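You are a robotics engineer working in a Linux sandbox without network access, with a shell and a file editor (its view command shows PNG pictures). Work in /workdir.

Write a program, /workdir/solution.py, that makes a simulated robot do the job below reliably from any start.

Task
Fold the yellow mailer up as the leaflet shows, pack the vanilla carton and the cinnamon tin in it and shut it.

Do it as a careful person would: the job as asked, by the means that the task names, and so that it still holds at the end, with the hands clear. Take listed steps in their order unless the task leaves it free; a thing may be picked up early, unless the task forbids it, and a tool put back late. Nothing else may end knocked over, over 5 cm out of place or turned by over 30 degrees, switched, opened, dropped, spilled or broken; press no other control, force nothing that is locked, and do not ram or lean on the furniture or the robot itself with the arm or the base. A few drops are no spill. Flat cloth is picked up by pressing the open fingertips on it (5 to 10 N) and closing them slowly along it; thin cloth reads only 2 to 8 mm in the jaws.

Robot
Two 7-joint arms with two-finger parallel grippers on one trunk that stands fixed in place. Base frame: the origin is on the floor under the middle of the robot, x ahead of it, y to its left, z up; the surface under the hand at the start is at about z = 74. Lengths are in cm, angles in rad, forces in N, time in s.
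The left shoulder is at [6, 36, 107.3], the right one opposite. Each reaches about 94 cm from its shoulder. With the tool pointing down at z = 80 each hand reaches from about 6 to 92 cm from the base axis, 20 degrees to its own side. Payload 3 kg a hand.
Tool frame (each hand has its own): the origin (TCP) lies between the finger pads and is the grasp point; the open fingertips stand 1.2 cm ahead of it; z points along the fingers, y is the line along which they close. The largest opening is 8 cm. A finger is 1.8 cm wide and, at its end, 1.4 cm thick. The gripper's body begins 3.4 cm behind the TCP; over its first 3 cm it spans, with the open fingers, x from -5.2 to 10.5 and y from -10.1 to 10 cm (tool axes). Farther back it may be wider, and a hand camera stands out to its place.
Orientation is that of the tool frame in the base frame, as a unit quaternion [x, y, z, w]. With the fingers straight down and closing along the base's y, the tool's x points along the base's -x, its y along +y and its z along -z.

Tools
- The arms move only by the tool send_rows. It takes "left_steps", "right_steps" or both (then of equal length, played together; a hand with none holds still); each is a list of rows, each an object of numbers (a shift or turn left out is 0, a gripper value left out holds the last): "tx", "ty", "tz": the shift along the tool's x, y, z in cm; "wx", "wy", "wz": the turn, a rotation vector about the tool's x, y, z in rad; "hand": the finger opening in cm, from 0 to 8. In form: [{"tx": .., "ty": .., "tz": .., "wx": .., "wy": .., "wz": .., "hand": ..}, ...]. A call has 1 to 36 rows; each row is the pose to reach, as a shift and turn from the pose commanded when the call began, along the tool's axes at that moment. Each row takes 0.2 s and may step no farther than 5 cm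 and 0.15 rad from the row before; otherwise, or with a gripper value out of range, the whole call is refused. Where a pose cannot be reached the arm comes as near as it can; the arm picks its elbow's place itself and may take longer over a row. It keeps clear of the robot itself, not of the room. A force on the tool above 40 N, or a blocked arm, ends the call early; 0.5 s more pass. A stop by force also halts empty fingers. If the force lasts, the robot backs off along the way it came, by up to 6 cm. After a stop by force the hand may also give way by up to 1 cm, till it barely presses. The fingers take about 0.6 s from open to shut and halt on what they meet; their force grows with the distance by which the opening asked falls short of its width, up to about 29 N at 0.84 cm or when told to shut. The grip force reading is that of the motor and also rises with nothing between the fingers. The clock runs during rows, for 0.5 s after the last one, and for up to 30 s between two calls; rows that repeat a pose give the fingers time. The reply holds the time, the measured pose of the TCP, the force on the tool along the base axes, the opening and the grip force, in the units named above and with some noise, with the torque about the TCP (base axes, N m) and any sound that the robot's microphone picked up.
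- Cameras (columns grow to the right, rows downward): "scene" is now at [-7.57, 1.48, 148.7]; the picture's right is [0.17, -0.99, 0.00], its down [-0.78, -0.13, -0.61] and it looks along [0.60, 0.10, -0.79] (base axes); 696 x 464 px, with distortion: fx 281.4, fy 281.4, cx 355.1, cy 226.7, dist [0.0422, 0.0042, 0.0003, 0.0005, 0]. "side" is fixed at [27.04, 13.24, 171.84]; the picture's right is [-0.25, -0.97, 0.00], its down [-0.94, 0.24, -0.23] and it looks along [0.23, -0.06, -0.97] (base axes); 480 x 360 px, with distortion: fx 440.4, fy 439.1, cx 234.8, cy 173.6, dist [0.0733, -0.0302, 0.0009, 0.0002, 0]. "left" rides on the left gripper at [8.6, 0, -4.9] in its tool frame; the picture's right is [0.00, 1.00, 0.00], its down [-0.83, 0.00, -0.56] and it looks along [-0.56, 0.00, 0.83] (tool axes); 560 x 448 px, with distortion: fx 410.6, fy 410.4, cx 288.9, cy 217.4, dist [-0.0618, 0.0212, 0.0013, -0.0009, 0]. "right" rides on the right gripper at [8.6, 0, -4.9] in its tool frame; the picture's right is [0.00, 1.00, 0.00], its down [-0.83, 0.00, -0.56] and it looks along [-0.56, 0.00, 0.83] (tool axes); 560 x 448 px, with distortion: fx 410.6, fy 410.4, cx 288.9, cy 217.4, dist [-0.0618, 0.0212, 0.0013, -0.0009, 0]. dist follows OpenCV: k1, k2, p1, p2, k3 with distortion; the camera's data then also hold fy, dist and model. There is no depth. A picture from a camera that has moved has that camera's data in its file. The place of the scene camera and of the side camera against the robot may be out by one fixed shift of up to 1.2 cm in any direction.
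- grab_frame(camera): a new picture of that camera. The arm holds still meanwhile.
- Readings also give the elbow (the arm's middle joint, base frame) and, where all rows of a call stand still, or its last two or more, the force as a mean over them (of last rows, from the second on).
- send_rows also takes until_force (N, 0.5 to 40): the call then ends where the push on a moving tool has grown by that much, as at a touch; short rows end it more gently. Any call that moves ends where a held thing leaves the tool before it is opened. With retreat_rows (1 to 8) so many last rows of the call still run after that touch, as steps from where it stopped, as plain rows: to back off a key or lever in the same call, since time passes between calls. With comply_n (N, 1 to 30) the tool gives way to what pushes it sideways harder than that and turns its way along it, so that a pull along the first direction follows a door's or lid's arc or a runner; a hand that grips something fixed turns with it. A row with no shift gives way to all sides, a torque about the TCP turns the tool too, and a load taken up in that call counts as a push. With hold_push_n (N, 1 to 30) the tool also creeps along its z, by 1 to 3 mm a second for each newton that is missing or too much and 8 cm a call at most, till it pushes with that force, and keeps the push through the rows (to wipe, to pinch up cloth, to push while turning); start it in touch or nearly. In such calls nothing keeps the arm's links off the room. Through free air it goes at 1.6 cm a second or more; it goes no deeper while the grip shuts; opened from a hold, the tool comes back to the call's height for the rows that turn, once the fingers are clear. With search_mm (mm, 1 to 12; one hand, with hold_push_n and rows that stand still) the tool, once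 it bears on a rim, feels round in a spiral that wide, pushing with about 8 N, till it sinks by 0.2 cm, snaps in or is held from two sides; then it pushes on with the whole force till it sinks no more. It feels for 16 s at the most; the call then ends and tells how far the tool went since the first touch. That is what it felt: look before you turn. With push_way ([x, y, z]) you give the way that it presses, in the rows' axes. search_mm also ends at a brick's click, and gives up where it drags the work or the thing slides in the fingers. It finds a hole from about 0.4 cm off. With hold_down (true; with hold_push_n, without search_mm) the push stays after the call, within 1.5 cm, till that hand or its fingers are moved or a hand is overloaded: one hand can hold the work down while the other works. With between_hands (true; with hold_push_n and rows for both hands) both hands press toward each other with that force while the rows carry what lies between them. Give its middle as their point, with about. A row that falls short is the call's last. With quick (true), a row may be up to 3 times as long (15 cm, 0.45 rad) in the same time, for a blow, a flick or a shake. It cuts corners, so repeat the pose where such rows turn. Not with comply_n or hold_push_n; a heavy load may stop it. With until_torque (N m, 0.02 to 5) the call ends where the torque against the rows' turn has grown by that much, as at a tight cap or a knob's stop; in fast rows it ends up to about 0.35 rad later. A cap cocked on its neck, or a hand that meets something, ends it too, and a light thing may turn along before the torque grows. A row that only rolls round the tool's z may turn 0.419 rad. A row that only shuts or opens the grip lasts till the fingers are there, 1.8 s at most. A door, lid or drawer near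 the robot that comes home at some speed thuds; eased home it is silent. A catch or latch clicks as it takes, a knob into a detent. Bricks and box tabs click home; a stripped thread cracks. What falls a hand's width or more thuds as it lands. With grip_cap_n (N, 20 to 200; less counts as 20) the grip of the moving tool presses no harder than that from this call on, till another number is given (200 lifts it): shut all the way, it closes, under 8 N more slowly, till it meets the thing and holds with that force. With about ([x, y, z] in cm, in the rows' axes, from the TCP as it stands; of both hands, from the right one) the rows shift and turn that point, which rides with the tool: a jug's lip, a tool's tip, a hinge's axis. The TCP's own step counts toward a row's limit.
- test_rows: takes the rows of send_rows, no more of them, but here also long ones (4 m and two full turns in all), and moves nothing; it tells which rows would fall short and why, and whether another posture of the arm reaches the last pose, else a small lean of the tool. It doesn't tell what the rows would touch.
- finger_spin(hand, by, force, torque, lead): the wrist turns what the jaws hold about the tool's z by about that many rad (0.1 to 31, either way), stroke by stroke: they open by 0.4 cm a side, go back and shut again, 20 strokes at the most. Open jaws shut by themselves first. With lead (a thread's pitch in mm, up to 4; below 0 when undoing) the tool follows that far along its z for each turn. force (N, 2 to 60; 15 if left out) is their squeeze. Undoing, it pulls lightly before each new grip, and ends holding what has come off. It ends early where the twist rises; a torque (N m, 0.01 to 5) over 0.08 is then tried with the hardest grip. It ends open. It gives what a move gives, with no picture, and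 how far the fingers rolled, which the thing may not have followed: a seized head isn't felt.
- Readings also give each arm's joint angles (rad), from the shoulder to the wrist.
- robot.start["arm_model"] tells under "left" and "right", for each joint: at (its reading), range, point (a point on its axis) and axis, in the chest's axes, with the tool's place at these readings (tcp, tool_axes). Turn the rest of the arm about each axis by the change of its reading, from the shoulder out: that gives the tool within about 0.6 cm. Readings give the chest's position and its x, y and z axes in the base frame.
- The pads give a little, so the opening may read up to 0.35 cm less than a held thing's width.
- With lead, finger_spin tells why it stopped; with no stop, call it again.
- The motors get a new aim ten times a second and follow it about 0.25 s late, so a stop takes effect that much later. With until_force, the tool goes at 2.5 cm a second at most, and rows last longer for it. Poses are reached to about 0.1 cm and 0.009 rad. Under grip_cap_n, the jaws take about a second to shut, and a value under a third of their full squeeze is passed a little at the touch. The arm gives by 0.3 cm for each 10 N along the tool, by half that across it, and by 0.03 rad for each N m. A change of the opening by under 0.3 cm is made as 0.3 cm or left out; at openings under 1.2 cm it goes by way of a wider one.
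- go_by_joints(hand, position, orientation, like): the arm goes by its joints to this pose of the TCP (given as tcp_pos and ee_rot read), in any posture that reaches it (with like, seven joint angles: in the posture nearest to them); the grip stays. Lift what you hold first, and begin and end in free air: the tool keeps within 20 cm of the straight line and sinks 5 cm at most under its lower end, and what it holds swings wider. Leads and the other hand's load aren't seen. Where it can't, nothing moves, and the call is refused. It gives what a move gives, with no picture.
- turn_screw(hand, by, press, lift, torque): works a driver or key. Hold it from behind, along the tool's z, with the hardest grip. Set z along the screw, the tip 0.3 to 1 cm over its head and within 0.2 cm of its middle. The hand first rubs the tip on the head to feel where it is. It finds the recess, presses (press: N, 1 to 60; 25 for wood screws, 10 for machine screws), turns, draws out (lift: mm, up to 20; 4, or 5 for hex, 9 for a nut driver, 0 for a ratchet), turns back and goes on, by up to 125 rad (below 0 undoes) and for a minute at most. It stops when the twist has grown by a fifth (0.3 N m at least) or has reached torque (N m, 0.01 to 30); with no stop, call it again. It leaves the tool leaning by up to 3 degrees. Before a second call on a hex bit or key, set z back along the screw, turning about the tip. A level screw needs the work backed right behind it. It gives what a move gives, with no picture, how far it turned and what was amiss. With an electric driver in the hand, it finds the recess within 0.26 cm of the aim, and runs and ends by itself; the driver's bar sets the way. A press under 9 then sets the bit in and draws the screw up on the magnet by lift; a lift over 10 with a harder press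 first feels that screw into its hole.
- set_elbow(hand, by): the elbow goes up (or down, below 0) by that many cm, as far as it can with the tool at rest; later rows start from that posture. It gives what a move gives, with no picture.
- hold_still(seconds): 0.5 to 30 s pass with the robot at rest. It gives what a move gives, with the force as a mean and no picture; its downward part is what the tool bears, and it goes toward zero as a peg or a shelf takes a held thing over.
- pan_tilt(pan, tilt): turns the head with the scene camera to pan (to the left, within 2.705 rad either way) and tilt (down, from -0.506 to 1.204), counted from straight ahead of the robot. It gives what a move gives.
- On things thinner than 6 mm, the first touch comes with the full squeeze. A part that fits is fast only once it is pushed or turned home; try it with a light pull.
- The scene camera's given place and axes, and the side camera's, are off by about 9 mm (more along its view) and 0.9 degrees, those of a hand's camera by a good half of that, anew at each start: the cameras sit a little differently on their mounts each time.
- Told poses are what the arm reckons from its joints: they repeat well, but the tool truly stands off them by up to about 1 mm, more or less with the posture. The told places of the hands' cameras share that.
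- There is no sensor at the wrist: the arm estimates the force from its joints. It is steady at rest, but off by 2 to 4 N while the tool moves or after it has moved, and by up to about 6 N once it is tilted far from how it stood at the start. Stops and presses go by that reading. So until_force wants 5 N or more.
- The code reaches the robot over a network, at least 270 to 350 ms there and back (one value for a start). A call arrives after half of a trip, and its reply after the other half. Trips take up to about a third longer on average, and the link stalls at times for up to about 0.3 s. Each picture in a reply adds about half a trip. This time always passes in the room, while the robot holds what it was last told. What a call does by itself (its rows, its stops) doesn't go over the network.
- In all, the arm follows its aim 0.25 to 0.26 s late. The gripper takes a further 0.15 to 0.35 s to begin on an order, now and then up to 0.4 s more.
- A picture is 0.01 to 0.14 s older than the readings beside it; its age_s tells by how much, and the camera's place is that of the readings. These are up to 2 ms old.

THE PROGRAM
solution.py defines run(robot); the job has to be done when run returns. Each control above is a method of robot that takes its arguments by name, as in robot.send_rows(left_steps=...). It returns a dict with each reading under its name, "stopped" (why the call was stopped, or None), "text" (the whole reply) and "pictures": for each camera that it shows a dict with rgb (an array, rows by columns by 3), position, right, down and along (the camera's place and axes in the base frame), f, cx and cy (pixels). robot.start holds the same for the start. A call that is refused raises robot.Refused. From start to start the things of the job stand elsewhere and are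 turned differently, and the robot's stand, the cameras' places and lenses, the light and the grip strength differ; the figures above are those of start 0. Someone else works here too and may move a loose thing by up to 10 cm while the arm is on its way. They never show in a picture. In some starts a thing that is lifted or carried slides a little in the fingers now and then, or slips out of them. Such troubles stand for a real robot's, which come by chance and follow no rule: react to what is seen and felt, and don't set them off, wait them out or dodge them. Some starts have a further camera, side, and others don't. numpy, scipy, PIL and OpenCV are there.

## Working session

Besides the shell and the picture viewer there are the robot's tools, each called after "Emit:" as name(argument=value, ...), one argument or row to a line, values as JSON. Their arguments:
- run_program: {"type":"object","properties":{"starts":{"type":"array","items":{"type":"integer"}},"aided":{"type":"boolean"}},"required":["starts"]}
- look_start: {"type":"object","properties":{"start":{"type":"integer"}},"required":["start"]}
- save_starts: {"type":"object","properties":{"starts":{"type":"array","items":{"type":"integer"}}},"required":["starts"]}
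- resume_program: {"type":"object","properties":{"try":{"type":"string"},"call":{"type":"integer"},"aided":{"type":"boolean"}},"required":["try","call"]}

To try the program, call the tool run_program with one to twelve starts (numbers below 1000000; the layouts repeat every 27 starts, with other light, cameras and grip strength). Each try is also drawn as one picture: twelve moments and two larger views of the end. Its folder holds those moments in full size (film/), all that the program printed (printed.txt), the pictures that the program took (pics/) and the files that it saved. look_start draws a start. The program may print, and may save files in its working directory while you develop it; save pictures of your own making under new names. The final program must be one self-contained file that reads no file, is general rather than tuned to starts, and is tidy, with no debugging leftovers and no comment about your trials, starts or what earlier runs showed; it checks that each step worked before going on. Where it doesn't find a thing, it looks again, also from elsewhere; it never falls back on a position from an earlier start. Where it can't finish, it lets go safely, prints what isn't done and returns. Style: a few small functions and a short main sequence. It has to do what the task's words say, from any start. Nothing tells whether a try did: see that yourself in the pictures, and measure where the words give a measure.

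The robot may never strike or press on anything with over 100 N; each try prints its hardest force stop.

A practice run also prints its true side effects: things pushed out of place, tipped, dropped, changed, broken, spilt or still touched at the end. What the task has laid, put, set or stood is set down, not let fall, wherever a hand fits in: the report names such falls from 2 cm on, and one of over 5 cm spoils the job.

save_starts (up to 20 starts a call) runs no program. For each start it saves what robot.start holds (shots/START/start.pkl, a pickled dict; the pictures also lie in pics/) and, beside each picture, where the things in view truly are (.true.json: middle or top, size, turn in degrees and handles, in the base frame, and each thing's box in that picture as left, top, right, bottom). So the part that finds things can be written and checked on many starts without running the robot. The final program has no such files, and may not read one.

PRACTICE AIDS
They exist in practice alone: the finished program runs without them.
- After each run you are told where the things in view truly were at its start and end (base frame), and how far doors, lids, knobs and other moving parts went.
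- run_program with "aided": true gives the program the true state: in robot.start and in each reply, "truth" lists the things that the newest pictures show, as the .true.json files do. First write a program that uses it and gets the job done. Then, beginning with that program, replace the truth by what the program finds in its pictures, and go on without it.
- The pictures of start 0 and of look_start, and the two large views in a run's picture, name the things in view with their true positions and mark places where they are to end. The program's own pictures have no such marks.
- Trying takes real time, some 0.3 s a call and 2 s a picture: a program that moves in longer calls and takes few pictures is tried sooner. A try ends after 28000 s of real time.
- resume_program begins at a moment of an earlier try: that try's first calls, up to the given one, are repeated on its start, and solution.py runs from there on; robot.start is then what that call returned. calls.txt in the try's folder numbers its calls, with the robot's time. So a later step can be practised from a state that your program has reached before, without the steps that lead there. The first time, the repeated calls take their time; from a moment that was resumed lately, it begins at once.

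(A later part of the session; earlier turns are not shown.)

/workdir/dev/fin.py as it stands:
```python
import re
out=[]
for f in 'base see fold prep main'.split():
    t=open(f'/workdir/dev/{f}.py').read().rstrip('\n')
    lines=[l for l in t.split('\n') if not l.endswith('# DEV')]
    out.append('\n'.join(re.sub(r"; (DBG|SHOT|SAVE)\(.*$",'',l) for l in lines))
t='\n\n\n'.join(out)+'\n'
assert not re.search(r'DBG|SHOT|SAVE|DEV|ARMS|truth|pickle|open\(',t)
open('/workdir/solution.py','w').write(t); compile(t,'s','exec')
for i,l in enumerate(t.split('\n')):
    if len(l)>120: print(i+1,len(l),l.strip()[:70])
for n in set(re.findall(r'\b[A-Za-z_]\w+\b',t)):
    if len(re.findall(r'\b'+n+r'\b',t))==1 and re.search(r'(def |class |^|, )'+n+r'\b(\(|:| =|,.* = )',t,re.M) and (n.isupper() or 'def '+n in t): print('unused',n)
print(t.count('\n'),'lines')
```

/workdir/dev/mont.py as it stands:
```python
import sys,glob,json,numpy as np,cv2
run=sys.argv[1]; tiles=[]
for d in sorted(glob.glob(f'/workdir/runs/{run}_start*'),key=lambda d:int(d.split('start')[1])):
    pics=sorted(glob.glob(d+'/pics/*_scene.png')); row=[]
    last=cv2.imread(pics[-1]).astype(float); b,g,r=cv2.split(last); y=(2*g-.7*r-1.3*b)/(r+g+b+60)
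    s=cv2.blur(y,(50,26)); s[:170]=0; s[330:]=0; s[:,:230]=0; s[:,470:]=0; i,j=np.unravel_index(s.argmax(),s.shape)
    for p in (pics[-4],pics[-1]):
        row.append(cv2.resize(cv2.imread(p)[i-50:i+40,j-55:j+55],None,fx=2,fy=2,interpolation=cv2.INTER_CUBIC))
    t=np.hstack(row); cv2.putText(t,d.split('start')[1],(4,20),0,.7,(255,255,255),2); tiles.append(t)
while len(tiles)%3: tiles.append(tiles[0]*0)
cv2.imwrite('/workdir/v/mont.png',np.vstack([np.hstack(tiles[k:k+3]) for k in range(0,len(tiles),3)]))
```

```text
truly, at the start (base frame, cm): yellow mailer middle [61.1, 11.3, 74.1], turned -173.0 degrees; vanilla carton middle [51.6, 28.9, 74.8], turned -103.0 degrees; yellow mailer inside top [61.1, 10.9, 74.3], turned -173.0 degrees; cinnamon tin middle [61.3, -25.1, 74.8], turned 1.0 degrees; yellow mailer right front ear middle [49.2, 18.1, 74.1], turned to -0.0 degrees (shut 90.0, open 0.0); yellow mailer front wall middle [60.0, 19.5, 74.1], turned to 0.0 degrees (shut 90.0, open 0.0); hinge pin middle [60.7, 51.5, 74.8], turned -90.0 degrees; yellow mailer tuck flap middle [64.1, -12.9, 74.1], turned to -0.0 degrees (shut 90.0, open 0.0); yellow mailer left front ear middle [70.8, 20.8, 74.1], turned to -0.0 degrees (shut 90.0, open 0.0); yellow mailer right outer wall middle [49.4, 9.8, 74.1], turned to -0.0 degrees (shut 90.0, open 0.0); yellow mailer right wall top middle [46.1, 9.4, 74.1], turned to 0.0 degrees (shut 90.0, open 0.0); heat dial middle [70.5, 48.5, 74.8], turned -90.0 degrees; shredding drum middle [57.5, -44.5, 79.5], turned -90.0 degrees; grater housing middle [67.5, -44.0, 79.0], turned -90.0 degrees; yellow mailer right inner wall middle [42.9, 9.0, 74.1], turned to 0.0 degrees (shut 90.0, open 0.0); yellow mailer lid middle [63.2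, -5.1, 74.1], turned to -0.0 degrees (shut 90.0, open 0.0)
truly, at the end (base frame, cm): yellow mailer middle [49.8, 0.0, 74.1], turned -88.0 degrees; vanilla carton middle [50.4, 3.2, 75.1], turned 3.0 degrees; yellow mailer inside top [50.2, 0.0, 74.3], turned -88.0 degrees; cinnamon tin middle [50.5, -3.1, 75.1], turned 2.0 degrees; shredding drum middle [57.5, -44.5, 79.5], turned -90.0 degrees; grater housing middle [67.5, -44.0, 79.0], turned -90.0 degrees; hinge pin middle [60.7, 51.5, 74.8], turned -90.0 degrees; yellow dish middle [47.0, -44.0, 76.1], turned -90.0 degrees; heat dial middle [70.5, 48.5, 74.8], turned -90.0 degrees; grater column middle [48.5, -56.0, 77.7], turned -90.0 degrees; drip tray middle [61.7, 61.0, 75.0], turned -90.0 degrees; grater base middle [63.5, -63.0, 76.0], turned -90.0 degrees; overflow ring middle [77.0, 58.5, 74.5], turned -90.0 degrees; cheddar chunk middle [48.5, -65.0, 76.1], turned -90.0 degrees; yellow mailer right wall top middle [50.2, -8.5, 80.0], turned to 93.7 degrees (shut 90.0, open 0.0); yellow mailer left wall top middle [49.5, 8.5, 80.0], turned to 91.9 degrees (shut 90.0, open 0.0)
truly, parts that move: yellow mailer right front ear turns from 90 (shut) to 0 (open) degrees: -0 at the start, -0 to 163.8 on the way, 89.5 at the end; yellow mailer front wall turns from 90 (shut) to 0 (open) degrees: 0 at the start, -13.1 to 91.3 on the way, 89.3 at the end; yellow mailer tuck flap turns from 90 (shut) to 0 (open) degrees: -0 at the start, -0 to 115.8 on the way, 88.1 at the end; yellow mailer left front ear turns from 90 (shut) to 0 (open) degrees: -0 at the start, -0.9 to 163.3 on the way, 89.5 at the end; yellow mailer right outer wall turns from 90 (shut) to 0 (open) degrees: -0 at the start, -2.3 to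 90.4 on the way, 89.7 at the end; yellow mailer right wall top turns from 90 (shut) to 0 (open) degrees: 0 at the start, 0 to 99 on the way, 93.7 at the end; yellow mailer right inner wall turns from 90 (shut) to 0 (open) degrees: 0 at the start, 0 to 110.9 on the way, 85.6 at the end; yellow mailer lid turns from 90 (shut) to 0 (open) degrees: -0 at the start, -1.4 to 91.5 on the way, 91.4 at the end
Done: the mailer is folded, packed and shut.

start 13511: the program ran to its end; ended at 911 s after 398 calls; force stops 15, the hardest at 69 N; side effects: none; picture: runs/102_start13511/film.png
truly, at the start (base frame, cm): yellow mailer middle [59.2, -2.3, 74.1], turned 111.0 degrees; vanilla carton middle [58.9, 25.7, 74.8], turned 122.0 degrees; yellow mailer inside top [58.8, -2.4, 74.3], turned 111.0 degrees; cinnamon tin middle [66.8, -27.8, 74.8], turned 32.0 degrees; yellow mailer left lid wing middle [47.2, -17.4, 74.1], turned to 0.0 degrees (shut 90.0, open 0.0); yellow mailer left back ear middle [55.4, -15.4, 74.1], turned to 0.0 degrees (shut 90.0, open 0.0); yellow mailer left wall top middle [64.5, -16.4, 74.1], turned to 0.0 degrees (shut 90.0, open 0.0); yellow mailer left outer wall middle [63.4, -13.3, 74.1], turned to -0.0 degrees (shut 90.0, open 0.0); yellow mailer lid middle [43.7, -8.1, 74.1], turned to -0.0 degrees (shut 90.0, open 0.0); yellow mailer left inner wall middle [65.7, -19.4, 74.1], turned to 0.0 degrees (shut 90.0, open 0.0); yellow mailer back wall middle [51.4, -5.2, 74.1], turned to -0.0 degrees (shut 90.0, open 0.0); yellow mailer tuck flap middle [36.4, -10.9, 74.1], turned to -0.0 degrees (shut 90.0, open 0.0); yellow mailer right front ear middle [63.1, 10.8, 74.1], turned to -0.0 degrees (shut 90.0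, open 0.0); yellow mailer right inner wall middle [52.8, 14.8, 74.1], turned to 0.0 degrees (shut 90.0, open 0.0); yellow mailer right wall top middle [53.9, 11.8, 74.1], turned to 0.0 degrees (shut 90.0, open 0.0); heat dial middle [65.5, 43.5, 74.8], turned -90.0 degrees
truly, at the end (base frame, cm): yellow mailer middle [49.2, -2.1, 74.2], turned -90.0 degrees; vanilla carton middle [49.6, 1.0, 75.2], turned -179.0 degrees; yellow mailer inside top [49.6, -2.1, 74.3], turned -90.0 degrees; cinnamon tin middle [49.7, -5.2, 75.2], turned 1.0 degrees; grater housing middle [62.5, -49.0, 79.0], turned -90.0 degrees; shredding drum middle [52.5, -49.5, 79.5], turned -90.0 degrees; heat dial middle [65.5, 43.5, 74.8], turned -90.0 degrees; hinge pin middle [55.7, 46.5, 74.8], turned -90.0 degrees; drip tray middle [56.7, 56.0, 75.0], turned -90.0 degrees; overflow ring middle [72.0, 53.5, 74.5], turned -90.0 degrees; yellow dish middle [42.0, -49.0, 76.1], turned -90.0 degrees; grater column middle [43.5, -61.0, 77.7], turned -90.0 degrees; yellow mailer right wall top middle [49.3, -10.6, 80.0], turned to 94.9 degrees (shut 90.0, open 0.0); grater base middle [58.5, -68.0, 76.0], turned -90.0 degrees; yellow mailer right back ear middle [52.2, -10.6, 76.9], turned to 89.5 degrees (shut 90.0, open 0.0); yellow mailer right outer wall middle [49.3, -11.0, 77.1], turned to 89.6 degrees (shut 90.0, open 0.0)
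truly, parts that move: yellow mailer left lid wing turns from 90 (shut) to 0 (open) degrees: 0 at the start, 0 to 172 on the way, 93.9 at the end; yellow mailer left back ear turns from 90 (shut) to 0 (open) degrees: 0 at the start, -0.4 to 157.1 on the way, 89.5 at the end; yellow mailer left wall top turns from 90 (shut) to 0 (open) degrees: 0 at the start, 0 to 99.4 on the way, 91.9 at the end; yellow mailer left outer wall turns from 90 (shut) to 0 (open) degrees: -0 at the start, -3.2 to 90.5 on the way, 89.5 at the end; yellow mailer lid turns from 90 (shut) to 0 (open) degrees: -0 at the start, -1.4 to 91.4 on the way, 91.4 at the end; yellow mailer left inner wall turns from 90 (shut) to 0 (open) degrees: 0 at the start, 0 to 109.4 on the way, 87.4 at the end; yellow mailer back wall turns from 90 (shut) to 0 (open) degrees: -0 at the start, -0.1 to 138.4 on the way, 91.1 at the end; yellow mailer tuck flap turns from 90 (shut) to 0 (open) degrees: -0 at the start, -0 to 114.9 on the way, 88.2 at the end
Done: the mailer is folded, packed and shut.

start 13512: the program ran to its end; ended at 715 s after 295 calls; force stops 0; side effects: none; picture: runs/102_start13512/film.png
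truly, at the start (base frame, cm): yellow mailer middle [58.1, -1.9, 74.1], turned -82.0 degrees; vanilla carton middle [59.1, 27.4, 74.8], turned -146.0 degrees; yellow mailer inside top [58.5, -1.8, 74.3], turned -82.0 degrees; cinnamon tin middle [58.7, -29.8, 74.8], turned -165.0 degrees; yellow mailer left inner wall middle [55.6, 16.3, 74.1], turned to 0.0 degrees (shut 90.0, open 0.0); yellow mailer left wall top middle [56.1, 13.1, 74.1], turned to 0.0 degrees (shut 90.0, open 0.0); yellow mailer left front ear middle [48.5, 7.8, 74.1], turned to -0.0 degrees (shut 90.0, open 0.0); yellow mailer left outer wall middle [56.5, 9.8, 74.1], turned to -0.0 degrees (shut 90.0, open 0.0); yellow mailer left back ear middle [64.8, 10.0, 74.1], turned to 0.0 degrees (shut 90.0, open 0.0); yellow mailer right inner wall middle [60.5, -20.0, 74.1], turned to 0.0 degrees (shut 90.0, open 0.0); yellow mailer right wall top middle [60.1, -16.8, 74.1], turned to 0.0 degrees (shut 90.0, open 0.0); yellow mailer right front ear middle [51.4, -13.7, 74.1], turned to -0.0 degrees (shut 90.0, open 0.0); yellow mailer right outer wall middle [59.6, -13.6, 74.1], turned to -0.0 degrees (shut 90.0, open 0.0); yellow mailer front wall middle [49.8, -3.0, 74.1], turned to 0.0 degrees (shut 90.0, open 0.0); yellow mailer left lid wing middle [73.2, 10.1, 74.1], turned to 0.0 degrees (shut 90.0, open 0.0); yellow mailer back wall middle [66.4, -0.8, 74.1], turned to -0.0 degrees (shut 90.0, open 0.0)
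truly, at the end (base frame, cm): yellow mailer middle [54.6, -1.8, 74.2], turned -89.0 degrees; vanilla carton middle [55.5, 1.2, 75.2], turned -180.0 degrees; yellow mailer inside top [55.0, -1.8, 74.3], turned -89.0 degrees; shredding drum middle [62.5, -49.5, 79.5], turned -90.0 degrees; hinge pin middle [65.7, 46.5, 74.8], turned -90.0 degrees; grater housing middle [72.5, -49.0, 79.0], turned -90.0 degrees; yellow dish middle [52.0, -49.0, 76.1], turned -90.0 degrees; heat dial middle [75.5, 43.5, 74.8], turned -90.0 degrees; drip tray middle [66.7, 56.0, 75.0], turned -90.0 degrees; grater column middle [53.5, -61.0, 77.7], turned -90.0 degrees; overflow ring middle [82.0, 53.5, 74.5], turned -90.0 degrees; yellow mailer right wall top middle [54.7, -10.3, 80.0], turned to 94.9 degrees (shut 90.0, open 0.0); yellow mailer right outer wall middle [54.7, -10.7, 77.1], turned to 89.6 degrees (shut 90.0, open 0.0); yellow mailer right back ear middle [57.7, -10.3, 76.9], turned to 89.5 degrees (shut 90.0, open 0.0); yellow mailer right inner wall middle [54.7, -10.0, 77.1], turned to 85.4 degrees (shut 90.0, open 0.0); grater base middle [68.5, -68.0, 76.0], turned -90.0 degrees
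truly, parts that move: yellow mailer left inner wall turns from 90 (shut) to 0 (open) degrees: 0 at the start, 0 to 107.8 on the way, 87.6 at the end; yellow mailer left wall top turns from 90 (shut) to 0 (open) degrees: 0 at the start, 0 to 99.2 on the way, 91.7 at the end; yellow mailer left front ear turns from 90 (shut) to 0 (open) degrees: -0 at the start, -1.5 to 165.5 on the way, 89.5 at the end; yellow mailer left outer wall turns from 90 (shut) to 0 (open) degrees: -0 at the start, -1.9 to 90.4 on the way, 89.5 at the end; yellow mailer left back ear turns from 90 (shut) to 0 (open) degrees: 0 at the start, -0.1 to 156.6 on the way, 89.5 at the end; yellow mailer right inner wall turns from 90 (shut) to 0 (open) degrees: 0 at the start, 0 to 109.6 on the way, 85.4 at the end; yellow mailer right wall top turns from 90 (shut) to 0 (open) degrees: 0 at the start, 0 to 99.2 on the way, 94.9 at the end; yellow mailer right front ear turns from 90 (shut) to 0 (open) degrees: -0 at the start, -0 to 163.2 on the way, 89.5 at the end
Done: the mailer is folded, packed and shut.

start 13514: the program ran to its end; ended at 727 s after 295 calls; force stops 0; side effects: none; picture: runs/102_start13514/film.png
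truly, at the start (base frame, cm): yellow mailer middle [45.3, -0.6, 74.1], turned -59.0 degrees; vanilla carton middle [63.4, 26.1, 74.8], turned -138.0 degrees; yellow mailer inside top [45.7, -0.4, 74.3], turned -59.0 degrees; cinnamon tin middle [65.6, -22.0, 74.8], turned 110.0 degrees; yellow mailer left lid wing middle [54.5, 16.4, 74.1], turned to 0.0 degrees (shut 90.0, open 0.0); yellow mailer right inner wall middle [54.7, -16.3, 74.1], turned to 0.0 degrees (shut 90.0, open 0.0); yellow mailer right wall top middle [53.1, -13.6, 74.1], turned to 0.0 degrees (shut 90.0, open 0.0); yellow mailer right front ear middle [43.8, -14.1, 74.1], turned to -0.0 degrees (shut 90.0, open 0.0); yellow mailer right outer wall middle [51.4, -10.7, 74.1], turned to -0.0 degrees (shut 90.0, open 0.0); yellow mailer tuck flap middle [66.3, 11.9, 74.1], turned to -0.0 degrees (shut 90.0, open 0.0); yellow mailer left back ear middle [46.8, 12.9, 74.1], turned to 0.0 degrees (shut 90.0, open 0.0); yellow mailer lid middle [59.6, 7.9, 74.1], turned to -0.0 degrees (shut 90.0, open 0.0); yellow mailer right back ear middle [58.0, -5.7, 74.1], turned to 0.0 degrees (shut 90.0, open 0.0); yellow mailer back wall middle [52.5, 3.7, 74.1], turned to -0.0 degrees (shut 90.0, open 0.0); yellow mailer front wall middle [38.2, -4.9, 74.1], turned to 0.0 degrees (shut 90.0, open 0.0); yellow mailer left outer wall middle [39.3, 9.5, 74.1], turned to -0.0 degrees (shut 90.0, open 0.0)
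truly, at the end (base frame, cm): yellow mailer middle [49.8, -2.1, 74.1], turned -90.0 degrees; vanilla carton middle [50.6, 1.1, 75.1], turned -179.0 degrees; yellow mailer inside top [50.2, -2.0, 74.3], turned -90.0 degrees; cinnamon tin middle [50.3, -5.2, 75.1], turned 2.0 degrees; grater housing middle [62.5, -49.0, 79.0], turned -90.0 degrees; shredding drum middle [52.5, -49.5, 79.5], turned -90.0 degrees; heat dial middle [65.5, 43.5, 74.8], turned -90.0 degrees; hinge pin middle [55.7, 46.5, 74.8], turned -90.0 degrees; drip tray middle [56.7, 56.0, 75.0], turned -90.0 degrees; overflow ring middle [72.0, 53.5, 74.5], turned -90.0 degrees; yellow dish middle [42.0, -49.0, 76.1], turned -90.0 degrees; grater column middle [43.5, -61.0, 77.7], turned -90.0 degrees; yellow mailer right wall top middle [49.9, -10.6, 80.0], turned to 93.8 degrees (shut 90.0, open 0.0); grater base middle [58.5, -68.0, 76.0], turned -90.0 degrees; yellow mailer right back ear middle [52.9, -10.5, 76.9], turned to 89.5 degrees (shut 90.0, open 0.0); yellow mailer right outer wall middle [49.9, -10.9, 77.1], turned to 89.6 degrees (shut 90.0, open 0.0)
truly, parts that move: yellow mailer left lid wing turns from 90 (shut) to 0 (open) degrees: 0 at the start, 0 to 172 on the way, 95.2 at the end; yellow mailer right inner wall turns from 90 (shut) to 0 (open) degrees: 0 at the start, 0 to 110.1 on the way, 85.5 at the end; yellow mailer right wall top turns from 90 (shut) to 0 (open) degrees: 0 at the start, 0 to 99 on the way, 93.8 at the end; yellow mailer right front ear turns from 90 (shut) to 0 (open) degrees: -0 at the start, -0 to 162.9 on the way, 89.5 at the end; yellow mailer right outer wall turns from 90 (shut) to 0 (open) degrees: -0 at the start, -2.2 to 90.4 on the way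, 89.6 at the end; yellow mailer tuck flap turns from 90 (shut) to 0 (open) degrees: -0 at the start, -0 to 113.2 on the way, 88.2 at the end; yellow mailer left back ear turns from 90 (shut) to 0 (open) degrees: 0 at the start, -0.1 to 157.6 on the way, 89.5 at the end; yellow mailer lid turns from 90 (shut) to 0 (open) degrees: -0 at the start, -0 to 91.4 on the way, 91.4 at the end
Done: the mailer is folded, packed and shut.

start 13515: the program ran to its end; ended at 759 s after 310 calls; force stops 0; side effects: none; picture: runs/102_start13515/film.png
truly, at the start (base frame, cm): yellow mailer middle [57.5, -4.8, 74.1], turned -16.0 degrees; vanilla carton middle [44.7, 21.8, 74.8], turned -180.0 degrees; yellow mailer inside top [57.6, -4.4, 74.3], turned -16.0 degrees; cinnamon tin middle [63.3, -25.4, 74.8], turned -137.0 degrees; heat dial middle [65.5, 38.5, 74.8], turned -90.0 degrees; yellow mailer tuck flap middle [64.1, 18.7, 74.1], turned to -0.0 degrees (shut 90.0, open 0.0); hinge pin middle [55.7, 41.5, 74.8], turned -90.0 degrees; yellow mailer left lid wing middle [52.5, 13.9, 74.1], turned to 0.0 degrees (shut 90.0, open 0.0); yellow mailer lid middle [62.0, 11.1, 74.1], turned to -0.0 degrees (shut 90.0, open 0.0); yellow mailer right lid wing middle [71.5, 8.5, 74.1], turned to 0.0 degrees (shut 90.0, open 0.0); drip tray middle [56.7, 51.0, 75.0], turned -90.0 degrees; overflow ring middle [72.0, 48.5, 74.5], turned -90.0 degrees; yellow mailer right front ear middle [65.7, -15.6, 74.1], turned to -0.0 degrees (shut 90.0, open 0.0); grater housing middle [62.5, -54.0, 79.0], turned -90.0 degrees; yellow mailer left back ear middle [49.2, 6.1, 74.1], turned to 0.0 degrees (shut 90.0, open 0.0); shredding drum middle [52.5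, -54.5, 79.5], turned -90.0 degrees
truly, at the end (base frame, cm): yellow mailer middle [49.7, -2.0, 74.1], turned -90.0 degrees; vanilla carton middle [50.3, 1.1, 75.1], turned -179.0 degrees; yellow mailer inside top [50.1, -2.0, 74.3], turned -90.0 degrees; cinnamon tin middle [50.1, -5.3, 75.1], turned -180.0 degrees; heat dial middle [65.5, 38.5, 74.8], turned -90.0 degrees; hinge pin middle [55.7, 41.5, 74.8], turned -90.0 degrees; grater housing middle [62.5, -54.0, 79.0], turned -90.0 degrees; shredding drum middle [52.5, -54.5, 79.5], turned -90.0 degrees; drip tray middle [56.7, 51.0, 75.0], turned -90.0 degrees; overflow ring middle [72.0, 48.5, 74.5], turned -90.0 degrees; yellow dish middle [42.0, -54.0, 76.1], turned -90.0 degrees; yellow mailer right wall top middle [49.8, -10.5, 80.0], turned to 93.7 degrees (shut 90.0, open 0.0); grater column middle [43.5, -66.0, 77.7], turned -90.0 degrees; yellow mailer right back ear middle [52.8, -10.5, 76.9], turned to 89.5 degrees (shut 90.0, open 0.0); yellow mailer right outer wall middle [49.8, -10.9, 77.1], turned to 89.5 degrees (shut 90.0, open 0.0); yellow mailer right inner wall middle [49.8, -10.2, 77.1], turned to 85.6 degrees (shut 90.0, open 0.0)
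truly, parts that move: yellow mailer tuck flap turns from 90 (shut) to 0 (open) degrees: -0 at the start, -0 to 115.6 on the way, 88.1 at the end; yellow mailer left lid wing turns from 90 (shut) to 0 (open) degrees: 0 at the start, 0 to 172 on the way, 94.8 at the end; yellow mailer lid turns from 90 (shut) to 0 (open) degrees: -0 at the start, -1.4 to 91.4 on the way, 91.4 at the end; yellow mailer right lid wing turns from 90 (shut) to 0 (open) degrees: 0 at the start, -0.4 to 172 on the way, 94.7 at the end; yellow mailer right front ear turns from 90 (shut) to 0 (open) degrees: -0 at the start, -0 to 164.4 on the way, 89.5 at the end; yellow mailer left back ear turns from 90 (shut) to 0 (open) degrees: 0 at the start, -0.5 to 157.4 on the way, 89.5 at the end; yellow mailer front wall turns from 90 (shut) to 0 (open) degrees: 0 at the start, -13.3 to 91.3 on the way, 89.3 at the end; yellow mailer left front ear turns from 90 (shut) to 0 (open) degrees: -0 at the start, -1.4 to 164.1 on the way, 89.5 at the end
Done: the mailer is folded, packed and shut.

start 13516: the program ran to its end; ended at 770 s after 310 calls; force stops 0; side effects: none; picture: runs/102_start13516/film.png
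truly, at the start (base frame, cm): yellow mailer middle [50.0, -2.5, 74.1], turned 23.0 degrees; vanilla carton middle [64.5, 25.5, 74.8], turned 53.0 degrees; yellow mailer inside top [49.8, -2.1, 74.3], turned 23.0 degrees; cinnamon tin middle [60.5, -23.5, 74.8], turned -45.0 degrees; yellow mailer right lid wing middle [52.5, 16.7, 74.1], turned to 0.0 degrees (shut 90.0, open 0.0); yellow mailer right back ear middle [56.7, 9.4, 74.1], turned to 0.0 degrees (shut 90.0, open 0.0); yellow mailer left front ear middle [43.2, -14.3, 74.1], turned to -0.0 degrees (shut 90.0, open 0.0); yellow mailer lid middle [43.5, 12.8, 74.1], turned to -0.0 degrees (shut 90.0, open 0.0); yellow mailer tuck flap middle [40.4, 19.9, 74.1], turned to -0.0 degrees (shut 90.0, open 0.0); yellow mailer back wall middle [46.7, 5.2, 74.1], turned to -0.0 degrees (shut 90.0, open 0.0); yellow mailer front wall middle [53.2, -10.1, 74.1], turned to 0.0 degrees (shut 90.0, open 0.0); yellow mailer right outer wall middle [60.8, 2.2, 74.1], turned to -0.0 degrees (shut 90.0, open 0.0); yellow mailer right wall top middle [63.8, 3.5, 74.1], turned to 0.0 degrees (shut 90.0, open 0.0); yellow mailer right inner wall middle [66.8, 4.7, 74.1], turned to 0.0 degrees (shut 90.0, open 0.0); yellow mailer left outer wall middle [39.1, -7.1, 74.1], turned to -0.0 degrees (shut 90.0, open 0.0); yellow mailer left wall top middle [36.1, -8.4, 74.1], turned to -0.0 degrees (shut 90.0, open 0.0)
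truly, at the end (base frame, cm): yellow mailer middle [49.8, -1.9, 74.1], turned -89.0 degrees; vanilla carton middle [50.3, 1.1, 75.1], turned 1.0 degrees; yellow mailer inside top [50.2, -1.9, 74.3], turned -89.0 degrees; cinnamon tin middle [50.1, -5.2, 75.1], turned 2.0 degrees; grater housing middle [62.5, -49.0, 79.0], turned -90.0 degrees; shredding drum middle [52.5, -49.5, 79.5], turned -90.0 degrees; heat dial middle [65.5, 43.5, 74.8], turned -90.0 degrees; hinge pin middle [55.7, 46.5, 74.8], turned -90.0 degrees; drip tray middle [56.7, 56.0, 75.0], turned -90.0 degrees; overflow ring middle [72.0, 53.5, 74.5], turned -90.0 degrees; yellow dish middle [42.0, -49.0, 76.1], turned -90.0 degrees; grater column middle [43.5, -61.0, 77.7], turned -90.0 degrees; yellow mailer right wall top middle [50.0, -10.4, 80.0], turned to 93.7 degrees (shut 90.0, open 0.0); grater base middle [58.5, -68.0, 76.0], turned -90.0 degrees; yellow mailer right outer wall middle [50.0, -10.8, 77.1], turned to 89.5 degrees (shut 90.0, open 0.0); yellow mailer right inner wall middle [50.0, -10.1, 77.1], turned to 85.6 degrees (shut 90.0, open 0.0)
truly, parts that move: yellow mailer right lid wing turns from 90 (shut) to 0 (open) degrees: 0 at the start, 0 to 172 on the way, 95.8 at the end; yellow mailer right back ear turns from 90 (shut) to 0 (open) degrees: 0 at the start, 0 to 156.7 on the way, 89.5 at the end; yellow mailer left front ear turns from 90 (shut) to 0 (open) degrees: -0 at the start, -1.4 to 163.6 on the way, 89.5 at the end; yellow mailer lid turns from 90 (shut) to 0 (open) degrees: -0 at the start, -1.4 to 91.4 on the way, 91.3 at the end; yellow mailer tuck flap turns from 90 (shut) to 0 (open) degrees: -0 at the start, -0 to 115.3 on the way, 88.2 at the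 end; yellow mailer back wall turns from 90 (shut) to 0 (open) degrees: -0 at the start, -0 to 137.8 on the way, 91.2 at the end; yellow mailer front wall turns from 90 (shut) to 0 (open) degrees: 0 at the start, -15.1 to 91.2 on the way, 89.2 at the end; yellow mailer right outer wall turns from 90 (shut) to 0 (open) degrees: -0 at the start, -2.2 to 90.4 on the way, 89.5 at the end
Done: the mailer is folded, packed and shut.

start 13518: the program ran to its end; ended at 889 s after 356 calls; force stops 0; side effects: none; picture: runs/102_start13518/film.png
truly, at the start (base frame, cm): yellow mailer middle [57.5, -2.0, 74.1], turned -22.0 degrees; vanilla carton middle [55.1, 36.5, 74.8], turned 16.0 degrees; yellow mailer inside top [57.6, -1.6, 74.3], turned -22.0 degrees; cinnamon tin middle [43.2, -21.1, 74.8], turned 167.0 degrees; yellow mailer left lid wing middle [54.5, 17.1, 74.1], turned to 0.0 degrees (shut 90.0, open 0.0); shredding drum middle [52.5, -44.5, 79.5], turned -90.0 degrees; yellow mailer left back ear middle [50.4, 9.6, 74.1], turned to 0.0 degrees (shut 90.0, open 0.0); yellow mailer right front ear middle [64.5, -13.7, 74.1], turned to -0.0 degrees (shut 90.0, open 0.0); yellow mailer front wall middle [54.4, -9.7, 74.1], turned to 0.0 degrees (shut 90.0, open 0.0); grater housing middle [62.5, -44.0, 79.0], turned -90.0 degrees; yellow mailer lid middle [63.6, 13.3, 74.1], turned to -0.0 degrees (shut 90.0, open 0.0); yellow mailer tuck flap middle [66.5, 20.6, 74.1], turned to -0.0 degrees (shut 90.0, open 0.0); yellow mailer back wall middle [60.6, 5.8, 74.1], turned to -0.0 degrees (shut 90.0, open 0.0); yellow mailer left wall top middle [43.5, 3.6, 74.1], turned to 0.0 degrees (shut 90.0, open 0.0); yellow mailer left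 outer wall middle [46.5, 2.4, 74.1], turned to -0.0 degrees (shut 90.0, open 0.0); yellow mailer left inner wall middle [40.5, 4.8, 74.1], turned to 0.0 degrees (shut 90.0, open 0.0)
truly, at the end (base frame, cm): yellow mailer middle [49.8, -0.7, 74.1], turned -88.0 degrees; vanilla carton middle [50.6, 2.5, 75.1], turned 2.0 degrees; yellow mailer inside top [50.2, -0.7, 74.3], turned -88.0 degrees; cinnamon tin middle [50.3, -3.8, 75.1], turned -178.0 degrees; grater housing middle [62.5, -44.0, 79.0], turned -90.0 degrees; shredding drum middle [52.5, -44.5, 79.5], turned -90.0 degrees; heat dial middle [65.5, 48.5, 74.8], turned -90.0 degrees; hinge pin middle [55.7, 51.5, 74.8], turned -90.0 degrees; yellow dish middle [42.0, -44.0, 76.1], turned -90.0 degrees; grater column middle [43.5, -56.0, 77.7], turned -90.0 degrees; drip tray middle [56.7, 61.0, 75.0], turned -90.0 degrees; overflow ring middle [72.0, 58.5, 74.5], turned -90.0 degrees; grater base middle [58.5, -63.0, 76.0], turned -90.0 degrees; leaflet middle [82.4, -63.0, 87.3], turned -90.0 degrees; cheddar chunk middle [43.5, -65.0, 76.1], turned -90.0 degrees; yellow mailer right wall top middle [50.0, -9.3, 80.0], turned to 93.6 degrees (shut 90.0, open 0.0)
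truly, parts that move: yellow mailer left lid wing turns from 90 (shut) to 0 (open) degrees: 0 at the start, 0 to 172 on the way, 101.6 at the end; yellow mailer left back ear turns from 90 (shut) to 0 (open) degrees: 0 at the start, -0.3 to 155.1 on the way, 89.5 at the end; yellow mailer right front ear turns from 90 (shut) to 0 (open) degrees: -0 at the start, -0 to 164.1 on the way, 89.5 at the end; yellow mailer front wall turns from 90 (shut) to 0 (open) degrees: 0 at the start, -12.4 to 91.4 on the way, 89.3 at the end; yellow mailer lid turns from 90 (shut) to 0 (open) degrees: -0 at the start, -0.9 to 91.4 on the way, 91.4 at the end; yellow mailer tuck flap turns from 90 (shut) to 0 (open) degrees: -0 at the start, -0 to 114.7 on the way, 88.1 at the end; yellow mailer back wall turns from 90 (shut) to 0 (open) degrees: -0 at the start, -0 to 137.8 on the way, 91.1 at the end; yellow mailer left wall top turns from 90 (shut) to 0 (open) degrees: 0 at the start, 0 to 99.3 on the way, 91.1 at the end
Done: the mailer is folded, packed and shut.

start 13521: the program ran to its end; ended at 727 s after 299 calls; force stops 0; side effects: none; picture: runs/102_start13521/film.png
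truly, at the start (base frame, cm): yellow mailer middle [55.2, -2.6, 74.1], turned -46.0 degrees; vanilla carton middle [51.3, 21.6, 74.8], turned -65.0 degrees; yellow mailer inside top [55.5, -2.3, 74.3], turned -46.0 degrees; cinnamon tin middle [57.6, -30.6, 74.8], turned -93.0 degrees; yellow mailer left inner wall middle [42.5, 10.7, 74.1], turned to 0.0 degrees (shut 90.0, open 0.0); yellow mailer left back ear middle [53.6, 10.9, 74.1], turned to 0.0 degrees (shut 90.0, open 0.0); yellow mailer left wall top middle [44.8, 8.3, 74.1], turned to 0.0 degrees (shut 90.0, open 0.0); yellow mailer left lid wing middle [60.4, 16.0, 74.1], turned to 0.0 degrees (shut 90.0, open 0.0); yellow mailer left outer wall middle [47.0, 5.9, 74.1], turned to -0.0 degrees (shut 90.0, open 0.0); yellow mailer right front ear middle [56.8, -16.1, 74.1], turned to -0.0 degrees (shut 90.0, open 0.0); yellow mailer front wall middle [49.2, -8.3, 74.1], turned to 0.0 degrees (shut 90.0, open 0.0); yellow mailer left front ear middle [41.7, -0.4, 74.1], turned to -0.0 degrees (shut 90.0, open 0.0); yellow mailer right outer wall middle [63.3, -11.1, 74.1], turned to -0.0 degrees (shut 90.0, open 0.0); yellow mailer right wall top middle [65.6, -13.5, 74.1], turned to 0.0 degrees (shut 90.0, open 0.0); yellow mailer back wall middle [61.2, 3.2, 74.1], turned to -0.0 degrees (shut 90.0, open 0.0); yellow mailer right inner wall middle [67.8, -15.8, 74.1], turned to 0.0 degrees (shut 90.0, open 0.0)
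truly, at the end (base frame, cm): yellow mailer middle [49.8, -2.0, 74.1], turned -89.0 degrees; vanilla carton middle [50.3, 1.2, 75.1], turned 1.0 degrees; yellow mailer inside top [50.2, -2.0, 74.3], turned -89.0 degrees; cinnamon tin middle [50.3, -5.2, 75.1], turned -179.0 degrees; grater housing middle [62.5, -49.0, 79.0], turned -90.0 degrees; shredding drum middle [52.5, -49.5, 79.5], turned -90.0 degrees; heat dial middle [65.5, 43.5, 74.8], turned -90.0 degrees; hinge pin middle [55.7, 46.5, 74.8], turned -90.0 degrees; drip tray middle [56.7, 56.0, 75.0], turned -90.0 degrees; overflow ring middle [72.0, 53.5, 74.5], turned -90.0 degrees; yellow dish middle [42.0, -49.0, 76.1], turned -90.0 degrees; grater column middle [43.5, -61.0, 77.7], turned -90.0 degrees; yellow mailer right wall top middle [49.9, -10.5, 80.0], turned to 93.7 degrees (shut 90.0, open 0.0); grater base middle [58.5, -68.0, 76.0], turned -90.0 degrees; yellow mailer right back ear middle [52.9, -10.5, 76.9], turned to 89.5 degrees (shut 90.0, open 0.0); yellow mailer right outer wall middle [49.9, -10.9, 77.1], turned to 89.5 degrees (shut 90.0, open 0.0)
truly, parts that move: yellow mailer left inner wall turns from 90 (shut) to 0 (open) degrees: 0 at the start, 0 to 109.2 on the way, 87.6 at the end; yellow mailer left back ear turns from 90 (shut) to 0 (open) degrees: 0 at the start, -0.4 to 153 on the way, 89.5 at the end; yellow mailer left wall top turns from 90 (shut) to 0 (open) degrees: 0 at the start, 0 to 99.4 on the way, 91.7 at the end; yellow mailer left lid wing turns from 90 (shut) to 0 (open) degrees: 0 at the start, 0 to 172 on the way, 95.5 at the end; yellow mailer left outer wall turns from 90 (shut) to 0 (open) degrees: -0 at the start, -2.7 to 90.4 on the way, 89.5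 at the end; yellow mailer right front ear turns from 90 (shut) to 0 (open) degrees: -0 at the start, -0 to 162 on the way, 89.5 at the end; yellow mailer front wall turns from 90 (shut) to 0 (open) degrees: 0 at the start, -11.7 to 91.1 on the way, 89.3 at the end; yellow mailer left front ear turns from 90 (shut) to 0 (open) degrees: -0 at the start, -1.5 to 165.4 on the way, 89.5 at the end
Done: the mailer is folded, packed and shut.

start 13525: the program ran to its end; ended at 730 s after 296 calls; force stops 0; side effects: none; picture: runs/102_start13525/film.png
truly, at the start (base frame, cm): yellow mailer middle [56.9, 5.0, 74.1], turned -160.0 degrees; vanilla carton middle [51.6, 22.9, 74.8], turned 15.0 degrees; yellow mailer inside top [57.0, 4.6, 74.3], turned -160.0 degrees; cinnamon tin middle [45.7, -19.2, 74.8], turned -169.0 degrees; yellow mailer right lid wing middle [53.4, -14.0, 74.1], turned to 0.0 degrees (shut 90.0, open 0.0); yellow mailer tuck flap middle [65.3, -17.9, 74.1], turned to -0.0 degrees (shut 90.0, open 0.0); yellow mailer lid middle [62.6, -10.6, 74.1], turned to -0.0 degrees (shut 90.0, open 0.0); yellow mailer right back ear middle [49.5, -6.5, 74.1], turned to 0.0 degrees (shut 90.0, open 0.0); yellow mailer back wall middle [59.8, -2.9, 74.1], turned to -0.0 degrees (shut 90.0, open 0.0); yellow mailer left lid wing middle [71.9, -7.2, 74.1], turned to 0.0 degrees (shut 90.0, open 0.0); yellow mailer left front ear middle [64.2, 16.4, 74.1], turned to -0.0 degrees (shut 90.0, open 0.0); yellow mailer right outer wall middle [45.8, 0.9, 74.1], turned to -0.0 degrees (shut 90.0, open 0.0); yellow mailer right wall top middle [42.7, -0.2, 74.1], turned to -0.0 degrees (shut 90.0, open 0.0); yellow mailer front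 wall middle [54.0, 12.8, 74.1], turned to 0.0 degrees (shut 90.0, open 0.0); yellow mailer right inner wall middle [39.7, -1.4, 74.1], turned to -0.0 degrees (shut 90.0, open 0.0); yellow mailer left back ear middle [69.9, 1.0, 74.1], turned to 0.0 degrees (shut 90.0, open 0.0)
truly, at the end (base frame, cm): yellow mailer middle [49.9, -2.0, 74.1], turned -90.0 degrees; vanilla carton middle [50.8, 1.7, 75.1], turned 2.0 degrees; yellow mailer inside top [50.3, -2.0, 74.3], turned -90.0 degrees; cinnamon tin middle [50.3, -5.2, 75.1], turned -179.0 degrees; shredding drum middle [57.5, -49.5, 79.5], turned -90.0 degrees; grater housing middle [67.5, -49.0, 79.0], turned -90.0 degrees; hinge pin middle [60.7, 46.5, 74.8], turned -90.0 degrees; heat dial middle [70.5, 43.5, 74.8], turned -90.0 degrees; yellow dish middle [47.0, -49.0, 76.1], turned -90.0 degrees; drip tray middle [61.7, 56.0, 75.0], turned -90.0 degrees; grater column middle [48.5, -61.0, 77.7], turned -90.0 degrees; overflow ring middle [77.0, 53.5, 74.5], turned -90.0 degrees; yellow mailer right wall top middle [49.9, -10.5, 80.0], turned to 93.7 degrees (shut 90.0, open 0.0); grater base middle [63.5, -68.0, 76.0], turned -90.0 degrees; yellow mailer right back ear middle [52.9, -10.5, 76.9], turned to 89.5 degrees (shut 90.0, open 0.0); yellow mailer right outer wall middle [49.9, -10.8, 77.1], turned to 89.5 degrees (shut 90.0, open 0.0)
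truly, parts that move: yellow mailer right lid wing turns from 90 (shut) to 0 (open) degrees: 0 at the start, 0 to 172 on the way, 101.5 at the end; yellow mailer tuck flap turns from 90 (shut) to 0 (open) degrees: -0 at the start, -0 to 115.7 on the way, 88.1 at the end; yellow mailer lid turns from 90 (shut) to 0 (open) degrees: -0 at the start, -1.4 to 91.4 on the way, 91.4 at the end; yellow mailer right back ear turns from 90 (shut) to 0 (open) degrees: 0 at the start, 0 to 149.2 on the way, 89.5 at the end; yellow mailer back wall turns from 90 (shut) to 0 (open) degrees: -0 at the start, -0 to 137.9 on the way, 91.1 at the end; yellow mailer left lid wing turns from 90 (shut) to 0 (open) degrees: 0 at the start, 0 to 172 on the way, 101.3 at the end; yellow mailer left front ear turns from 90 (shut) to 0 (open) degrees: -0 at the start, -1.2 to 163.7 on the way, 89.5 at the end; yellow mailer right outer wall turns from 90 (shut) to 0 (open) degrees: -0 at the start, -2.6 to 90.4 on the way, 89.5 at the end
Done: the mailer is folded, packed and shut.
```

```bash
cd /workdir && python3 dev/mont.py 102 && ls runs/102_start13511 && cat runs/102_start13511/printed.txt && wc runs/102_start13511/calls.txt && head -5 runs/102_start13511/calls.txt | cut -c1-300
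```

```text
calls.txt
film
film.png
pics
printed.txt
solution.py
Done: the mailer is folded, packed and shut.
 398 1592 8795 runs/102_start13511/calls.txt
1 1.7 s send_rows
2 5.2 s go_by_joints
3 8.8 s go_by_joints
4 9.1 s grab_frame
5 13.2 s send_rows
```

View /workdir/runs/102_start13511/film.png

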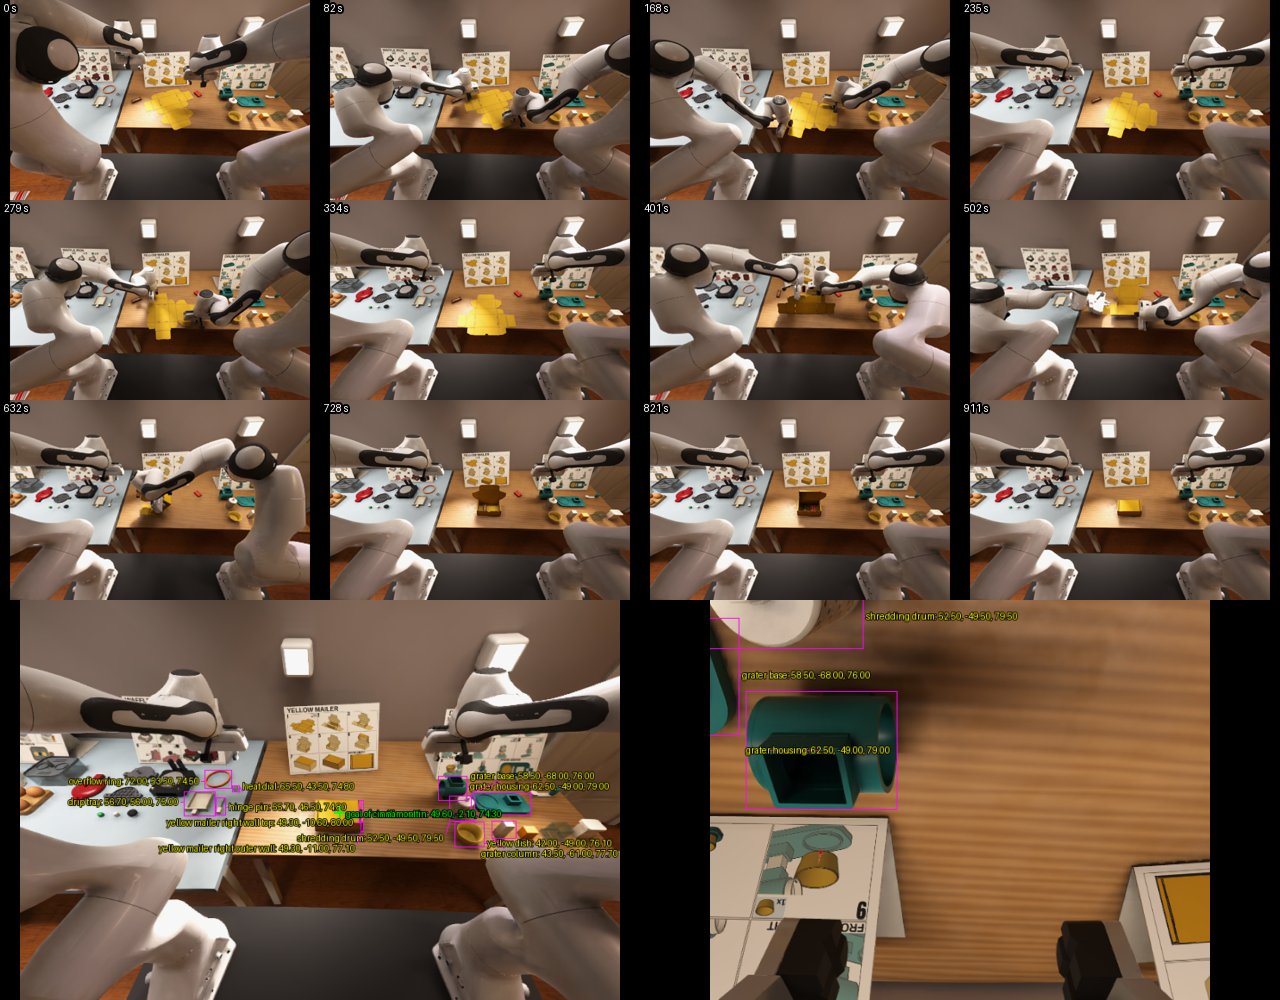

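View /workdir/v/mont.png

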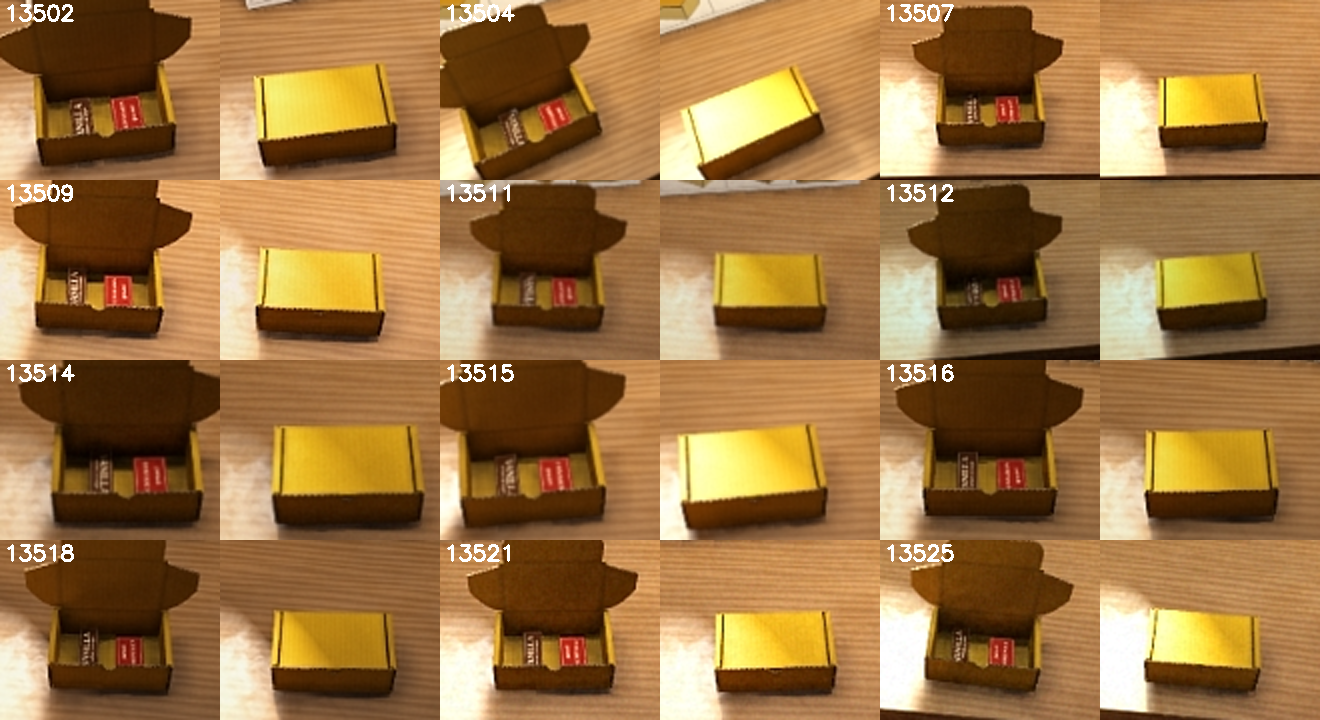

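```bash
cd /workdir && ls dev dev_v5 && cat dev/fin.sh && ls dev/*.sh && awk '{printf "%s:%s:%s ", $1,$2,substr($4,1,4)} END{print ""}' runs/102_start13511/calls.txt | cut -c1-3000
```

```text
dev:
a.st
avg.npy
b.st
base.py
base_v3.txt
c.st
cal.pkl
d.st
dbg.py
dry.py
e1.py
ed.py
eq.py
f.sh
fin.py
fin.sh
final_v1.py
final_v2.py
final_v3.py
final_v4.py
final_v5.py
fold.py
fold_v3.txt
fold_v5a.txt
good_051.py
good_075.py
k1.py
k10.py
k11.py
k2.py
k3.py
k4.py
k5.py
k6.py
k7.py
k8.py
k9.py
kd.py
kin.py
lg.sh
lib0.py
lib1.py
loc.py
main.py
mk.sh
mont.py
prep.py
prep_v3.txt
room.py
see.py
sim.py
sw.py
t1.py
t2.py
t3.py
t4.py
t5.py
tables.pkl
v1.py
v10.py
v2.py
v3.py
v4.py
v5.py
v6.py
v7.py
v8.py
v9.py
viz.py
vt.py
x1.py
x10.py
x11.py
x12.py
x13.py
x14.py
x15.py
x16.py
x2.py
x3.py
x4.py
x5.py
x6.py
x7.py
x8.py
x9.py

dev_v5:
base.py
fold.py
main.py
prep.py
see.py
python3 /workdir/dev/fin.py
dev/f.sh
dev/fin.sh
dev/lg.sh
dev/mk.sh
1:1.7:send 2:5.2:go_b 3:8.8:go_b 4:9.1:grab 5:13.2:send 6:13.5:grab 7:15.4:send 8:15.8:grab 9:19.7:send 10:20.0:grab 11:22.1:send 12:23.5:send 13:26.1:send 14:27.5:send 15:30.7:send 16:33.5:go_b 17:36.7:send 18:37.0:grab 19:38.8:send 20:39.1:grab 21:43.0:send 22:43.3:grab 23:45.3:send 24:46.7:send 25:49.3:send 26:50.9:send 27:54.1:send 28:55.5:go_b 29:56.5:grab 30:58.6:send 31:58.9:grab 32:62.0:send 33:63.8:go_b 34:64.0:grab 35:66.1:send 36:66.4:grab 37:68.8:send 38:69.8:go_b 39:70.1:grab 40:74.2:send 41:80.2:send 42:82.0:send 43:82.3:grab 44:84.0:send 45:85.4:send 46:90.5:send 47:92.4:send 48:95.6:send 49:99.0:send 50:100.4:go_b 51:101.8:go_b 52:102.1:grab 53:102.9:grab 54:103.6:grab 55:106.7:send 56:112.0:send 57:113.8:send 58:114.1:grab 59:116.1:send 60:117.3:send 61:118.5:send 62:119.8:send 63:123.0:send 64:126.3:send 65:127.4:go_b 66:128.5:go_b 67:128.8:grab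 68:129.6:grab 69:130.3:grab 70:134.2:send 71:139.5:send 72:141.4:send 73:141.6:grab 74:143.4:send 75:144.7:send 76:146.3:send 77:150.2:send 78:153.6:send 79:154.7:go_b 80:155.7:go_b 81:156.0:grab 82:156.8:grab 83:157.6:grab 84:160.8:send 85:166.2:send 86:168.0:send 87:168.3:grab 88:170.1:send 89:171.5:send 90:172.8:send 91:176.0:send 92:179.4:send 93:180.5:go_b 94:181.5:go_b 95:181.8:grab 96:182.6:grab 97:183.4:grab 98:186.5:send 99:191.9:send 100:193.8:send 101:194.1:grab 102:195.8:send 103:197.2:send 104:198.6:send 105:201.9:send 106:205.4:send 107:206.5:go_b 108:207.5:go_b 109:207.8:grab 110:208.6:grab 111:209.4:grab 112:213.2:send 113:218.6:send 114:220.4:send 115:220.7:grab 116:222.5:send 117:223.8:send 118:225.1:send 119:229.0:send 120:232.4:send 121:233.5:go_b 122:234.5:go_b 123:234.8:grab 124:235.7:grab 125:236.4:grab 126:240.3:send 127:245.6:send 128:247.5:send 129:247.8:grab 130:250.3:send 131:251.6:send 132:252.8:send 133:254.5:send 134:257.0:send 135:258.8:send 136:262.1:send 137:265.4:send 138:266.4:go_b 139:267.6:go_b 140:267.9:grab 141:268.7:grab 142:269.4:grab 143:272.9:send 144:277.3:send 145:279.1:send 146:279.4:grab 147:281.2:send 148:282.6:send 149:287.9:send 150:289.7:send 151:292.7:send 152:295.6:send 153:297.1:go_b 154:298.4:go_b 155:298.7:grab 156:299.5:grab 157:300.3:grab 158:305.9:send 159:310.9:send 160:312.7:send 161:313.0:grab 162:314.8:send 163:316.2:send 164:318.0:send 165:319.8:send 166:325.2:send 167:328.4:send 168:329.4:go_b 169:333.1:go_b 170:333.5:grab 171:334.3:grab 172:335.0:grab 173:336.1:grab 174:338.2:send 175:338.5:grab 176:342.5:send 177:344.1:send 178:347.8:send 179:351.1:send 180:353.3:send 181:355.5:send 182:357.1:send 183:358.9:send 184:359.9:go_b 185:360.3:grab 186:361.1:grab 187:361.9:grab 188:365.1:go_b 189:367.7:send 190:373.5:send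 191:375.4:send 192:378.3:send 193:378.6:grab 194:380.3:send 195:384.1:send 196:385.8:send 197:387.2:send 198:388.8:send 199:392.0:send 200:394.2:send 201:396.2:send 202:401.4:send 203:403.6:send 204:408.0:send 205:410.5:send 206:416.1:send 207:418.1:send 208:419.3:go_b 209:421.8:send 210:424.4:send 211:425.4:s
```

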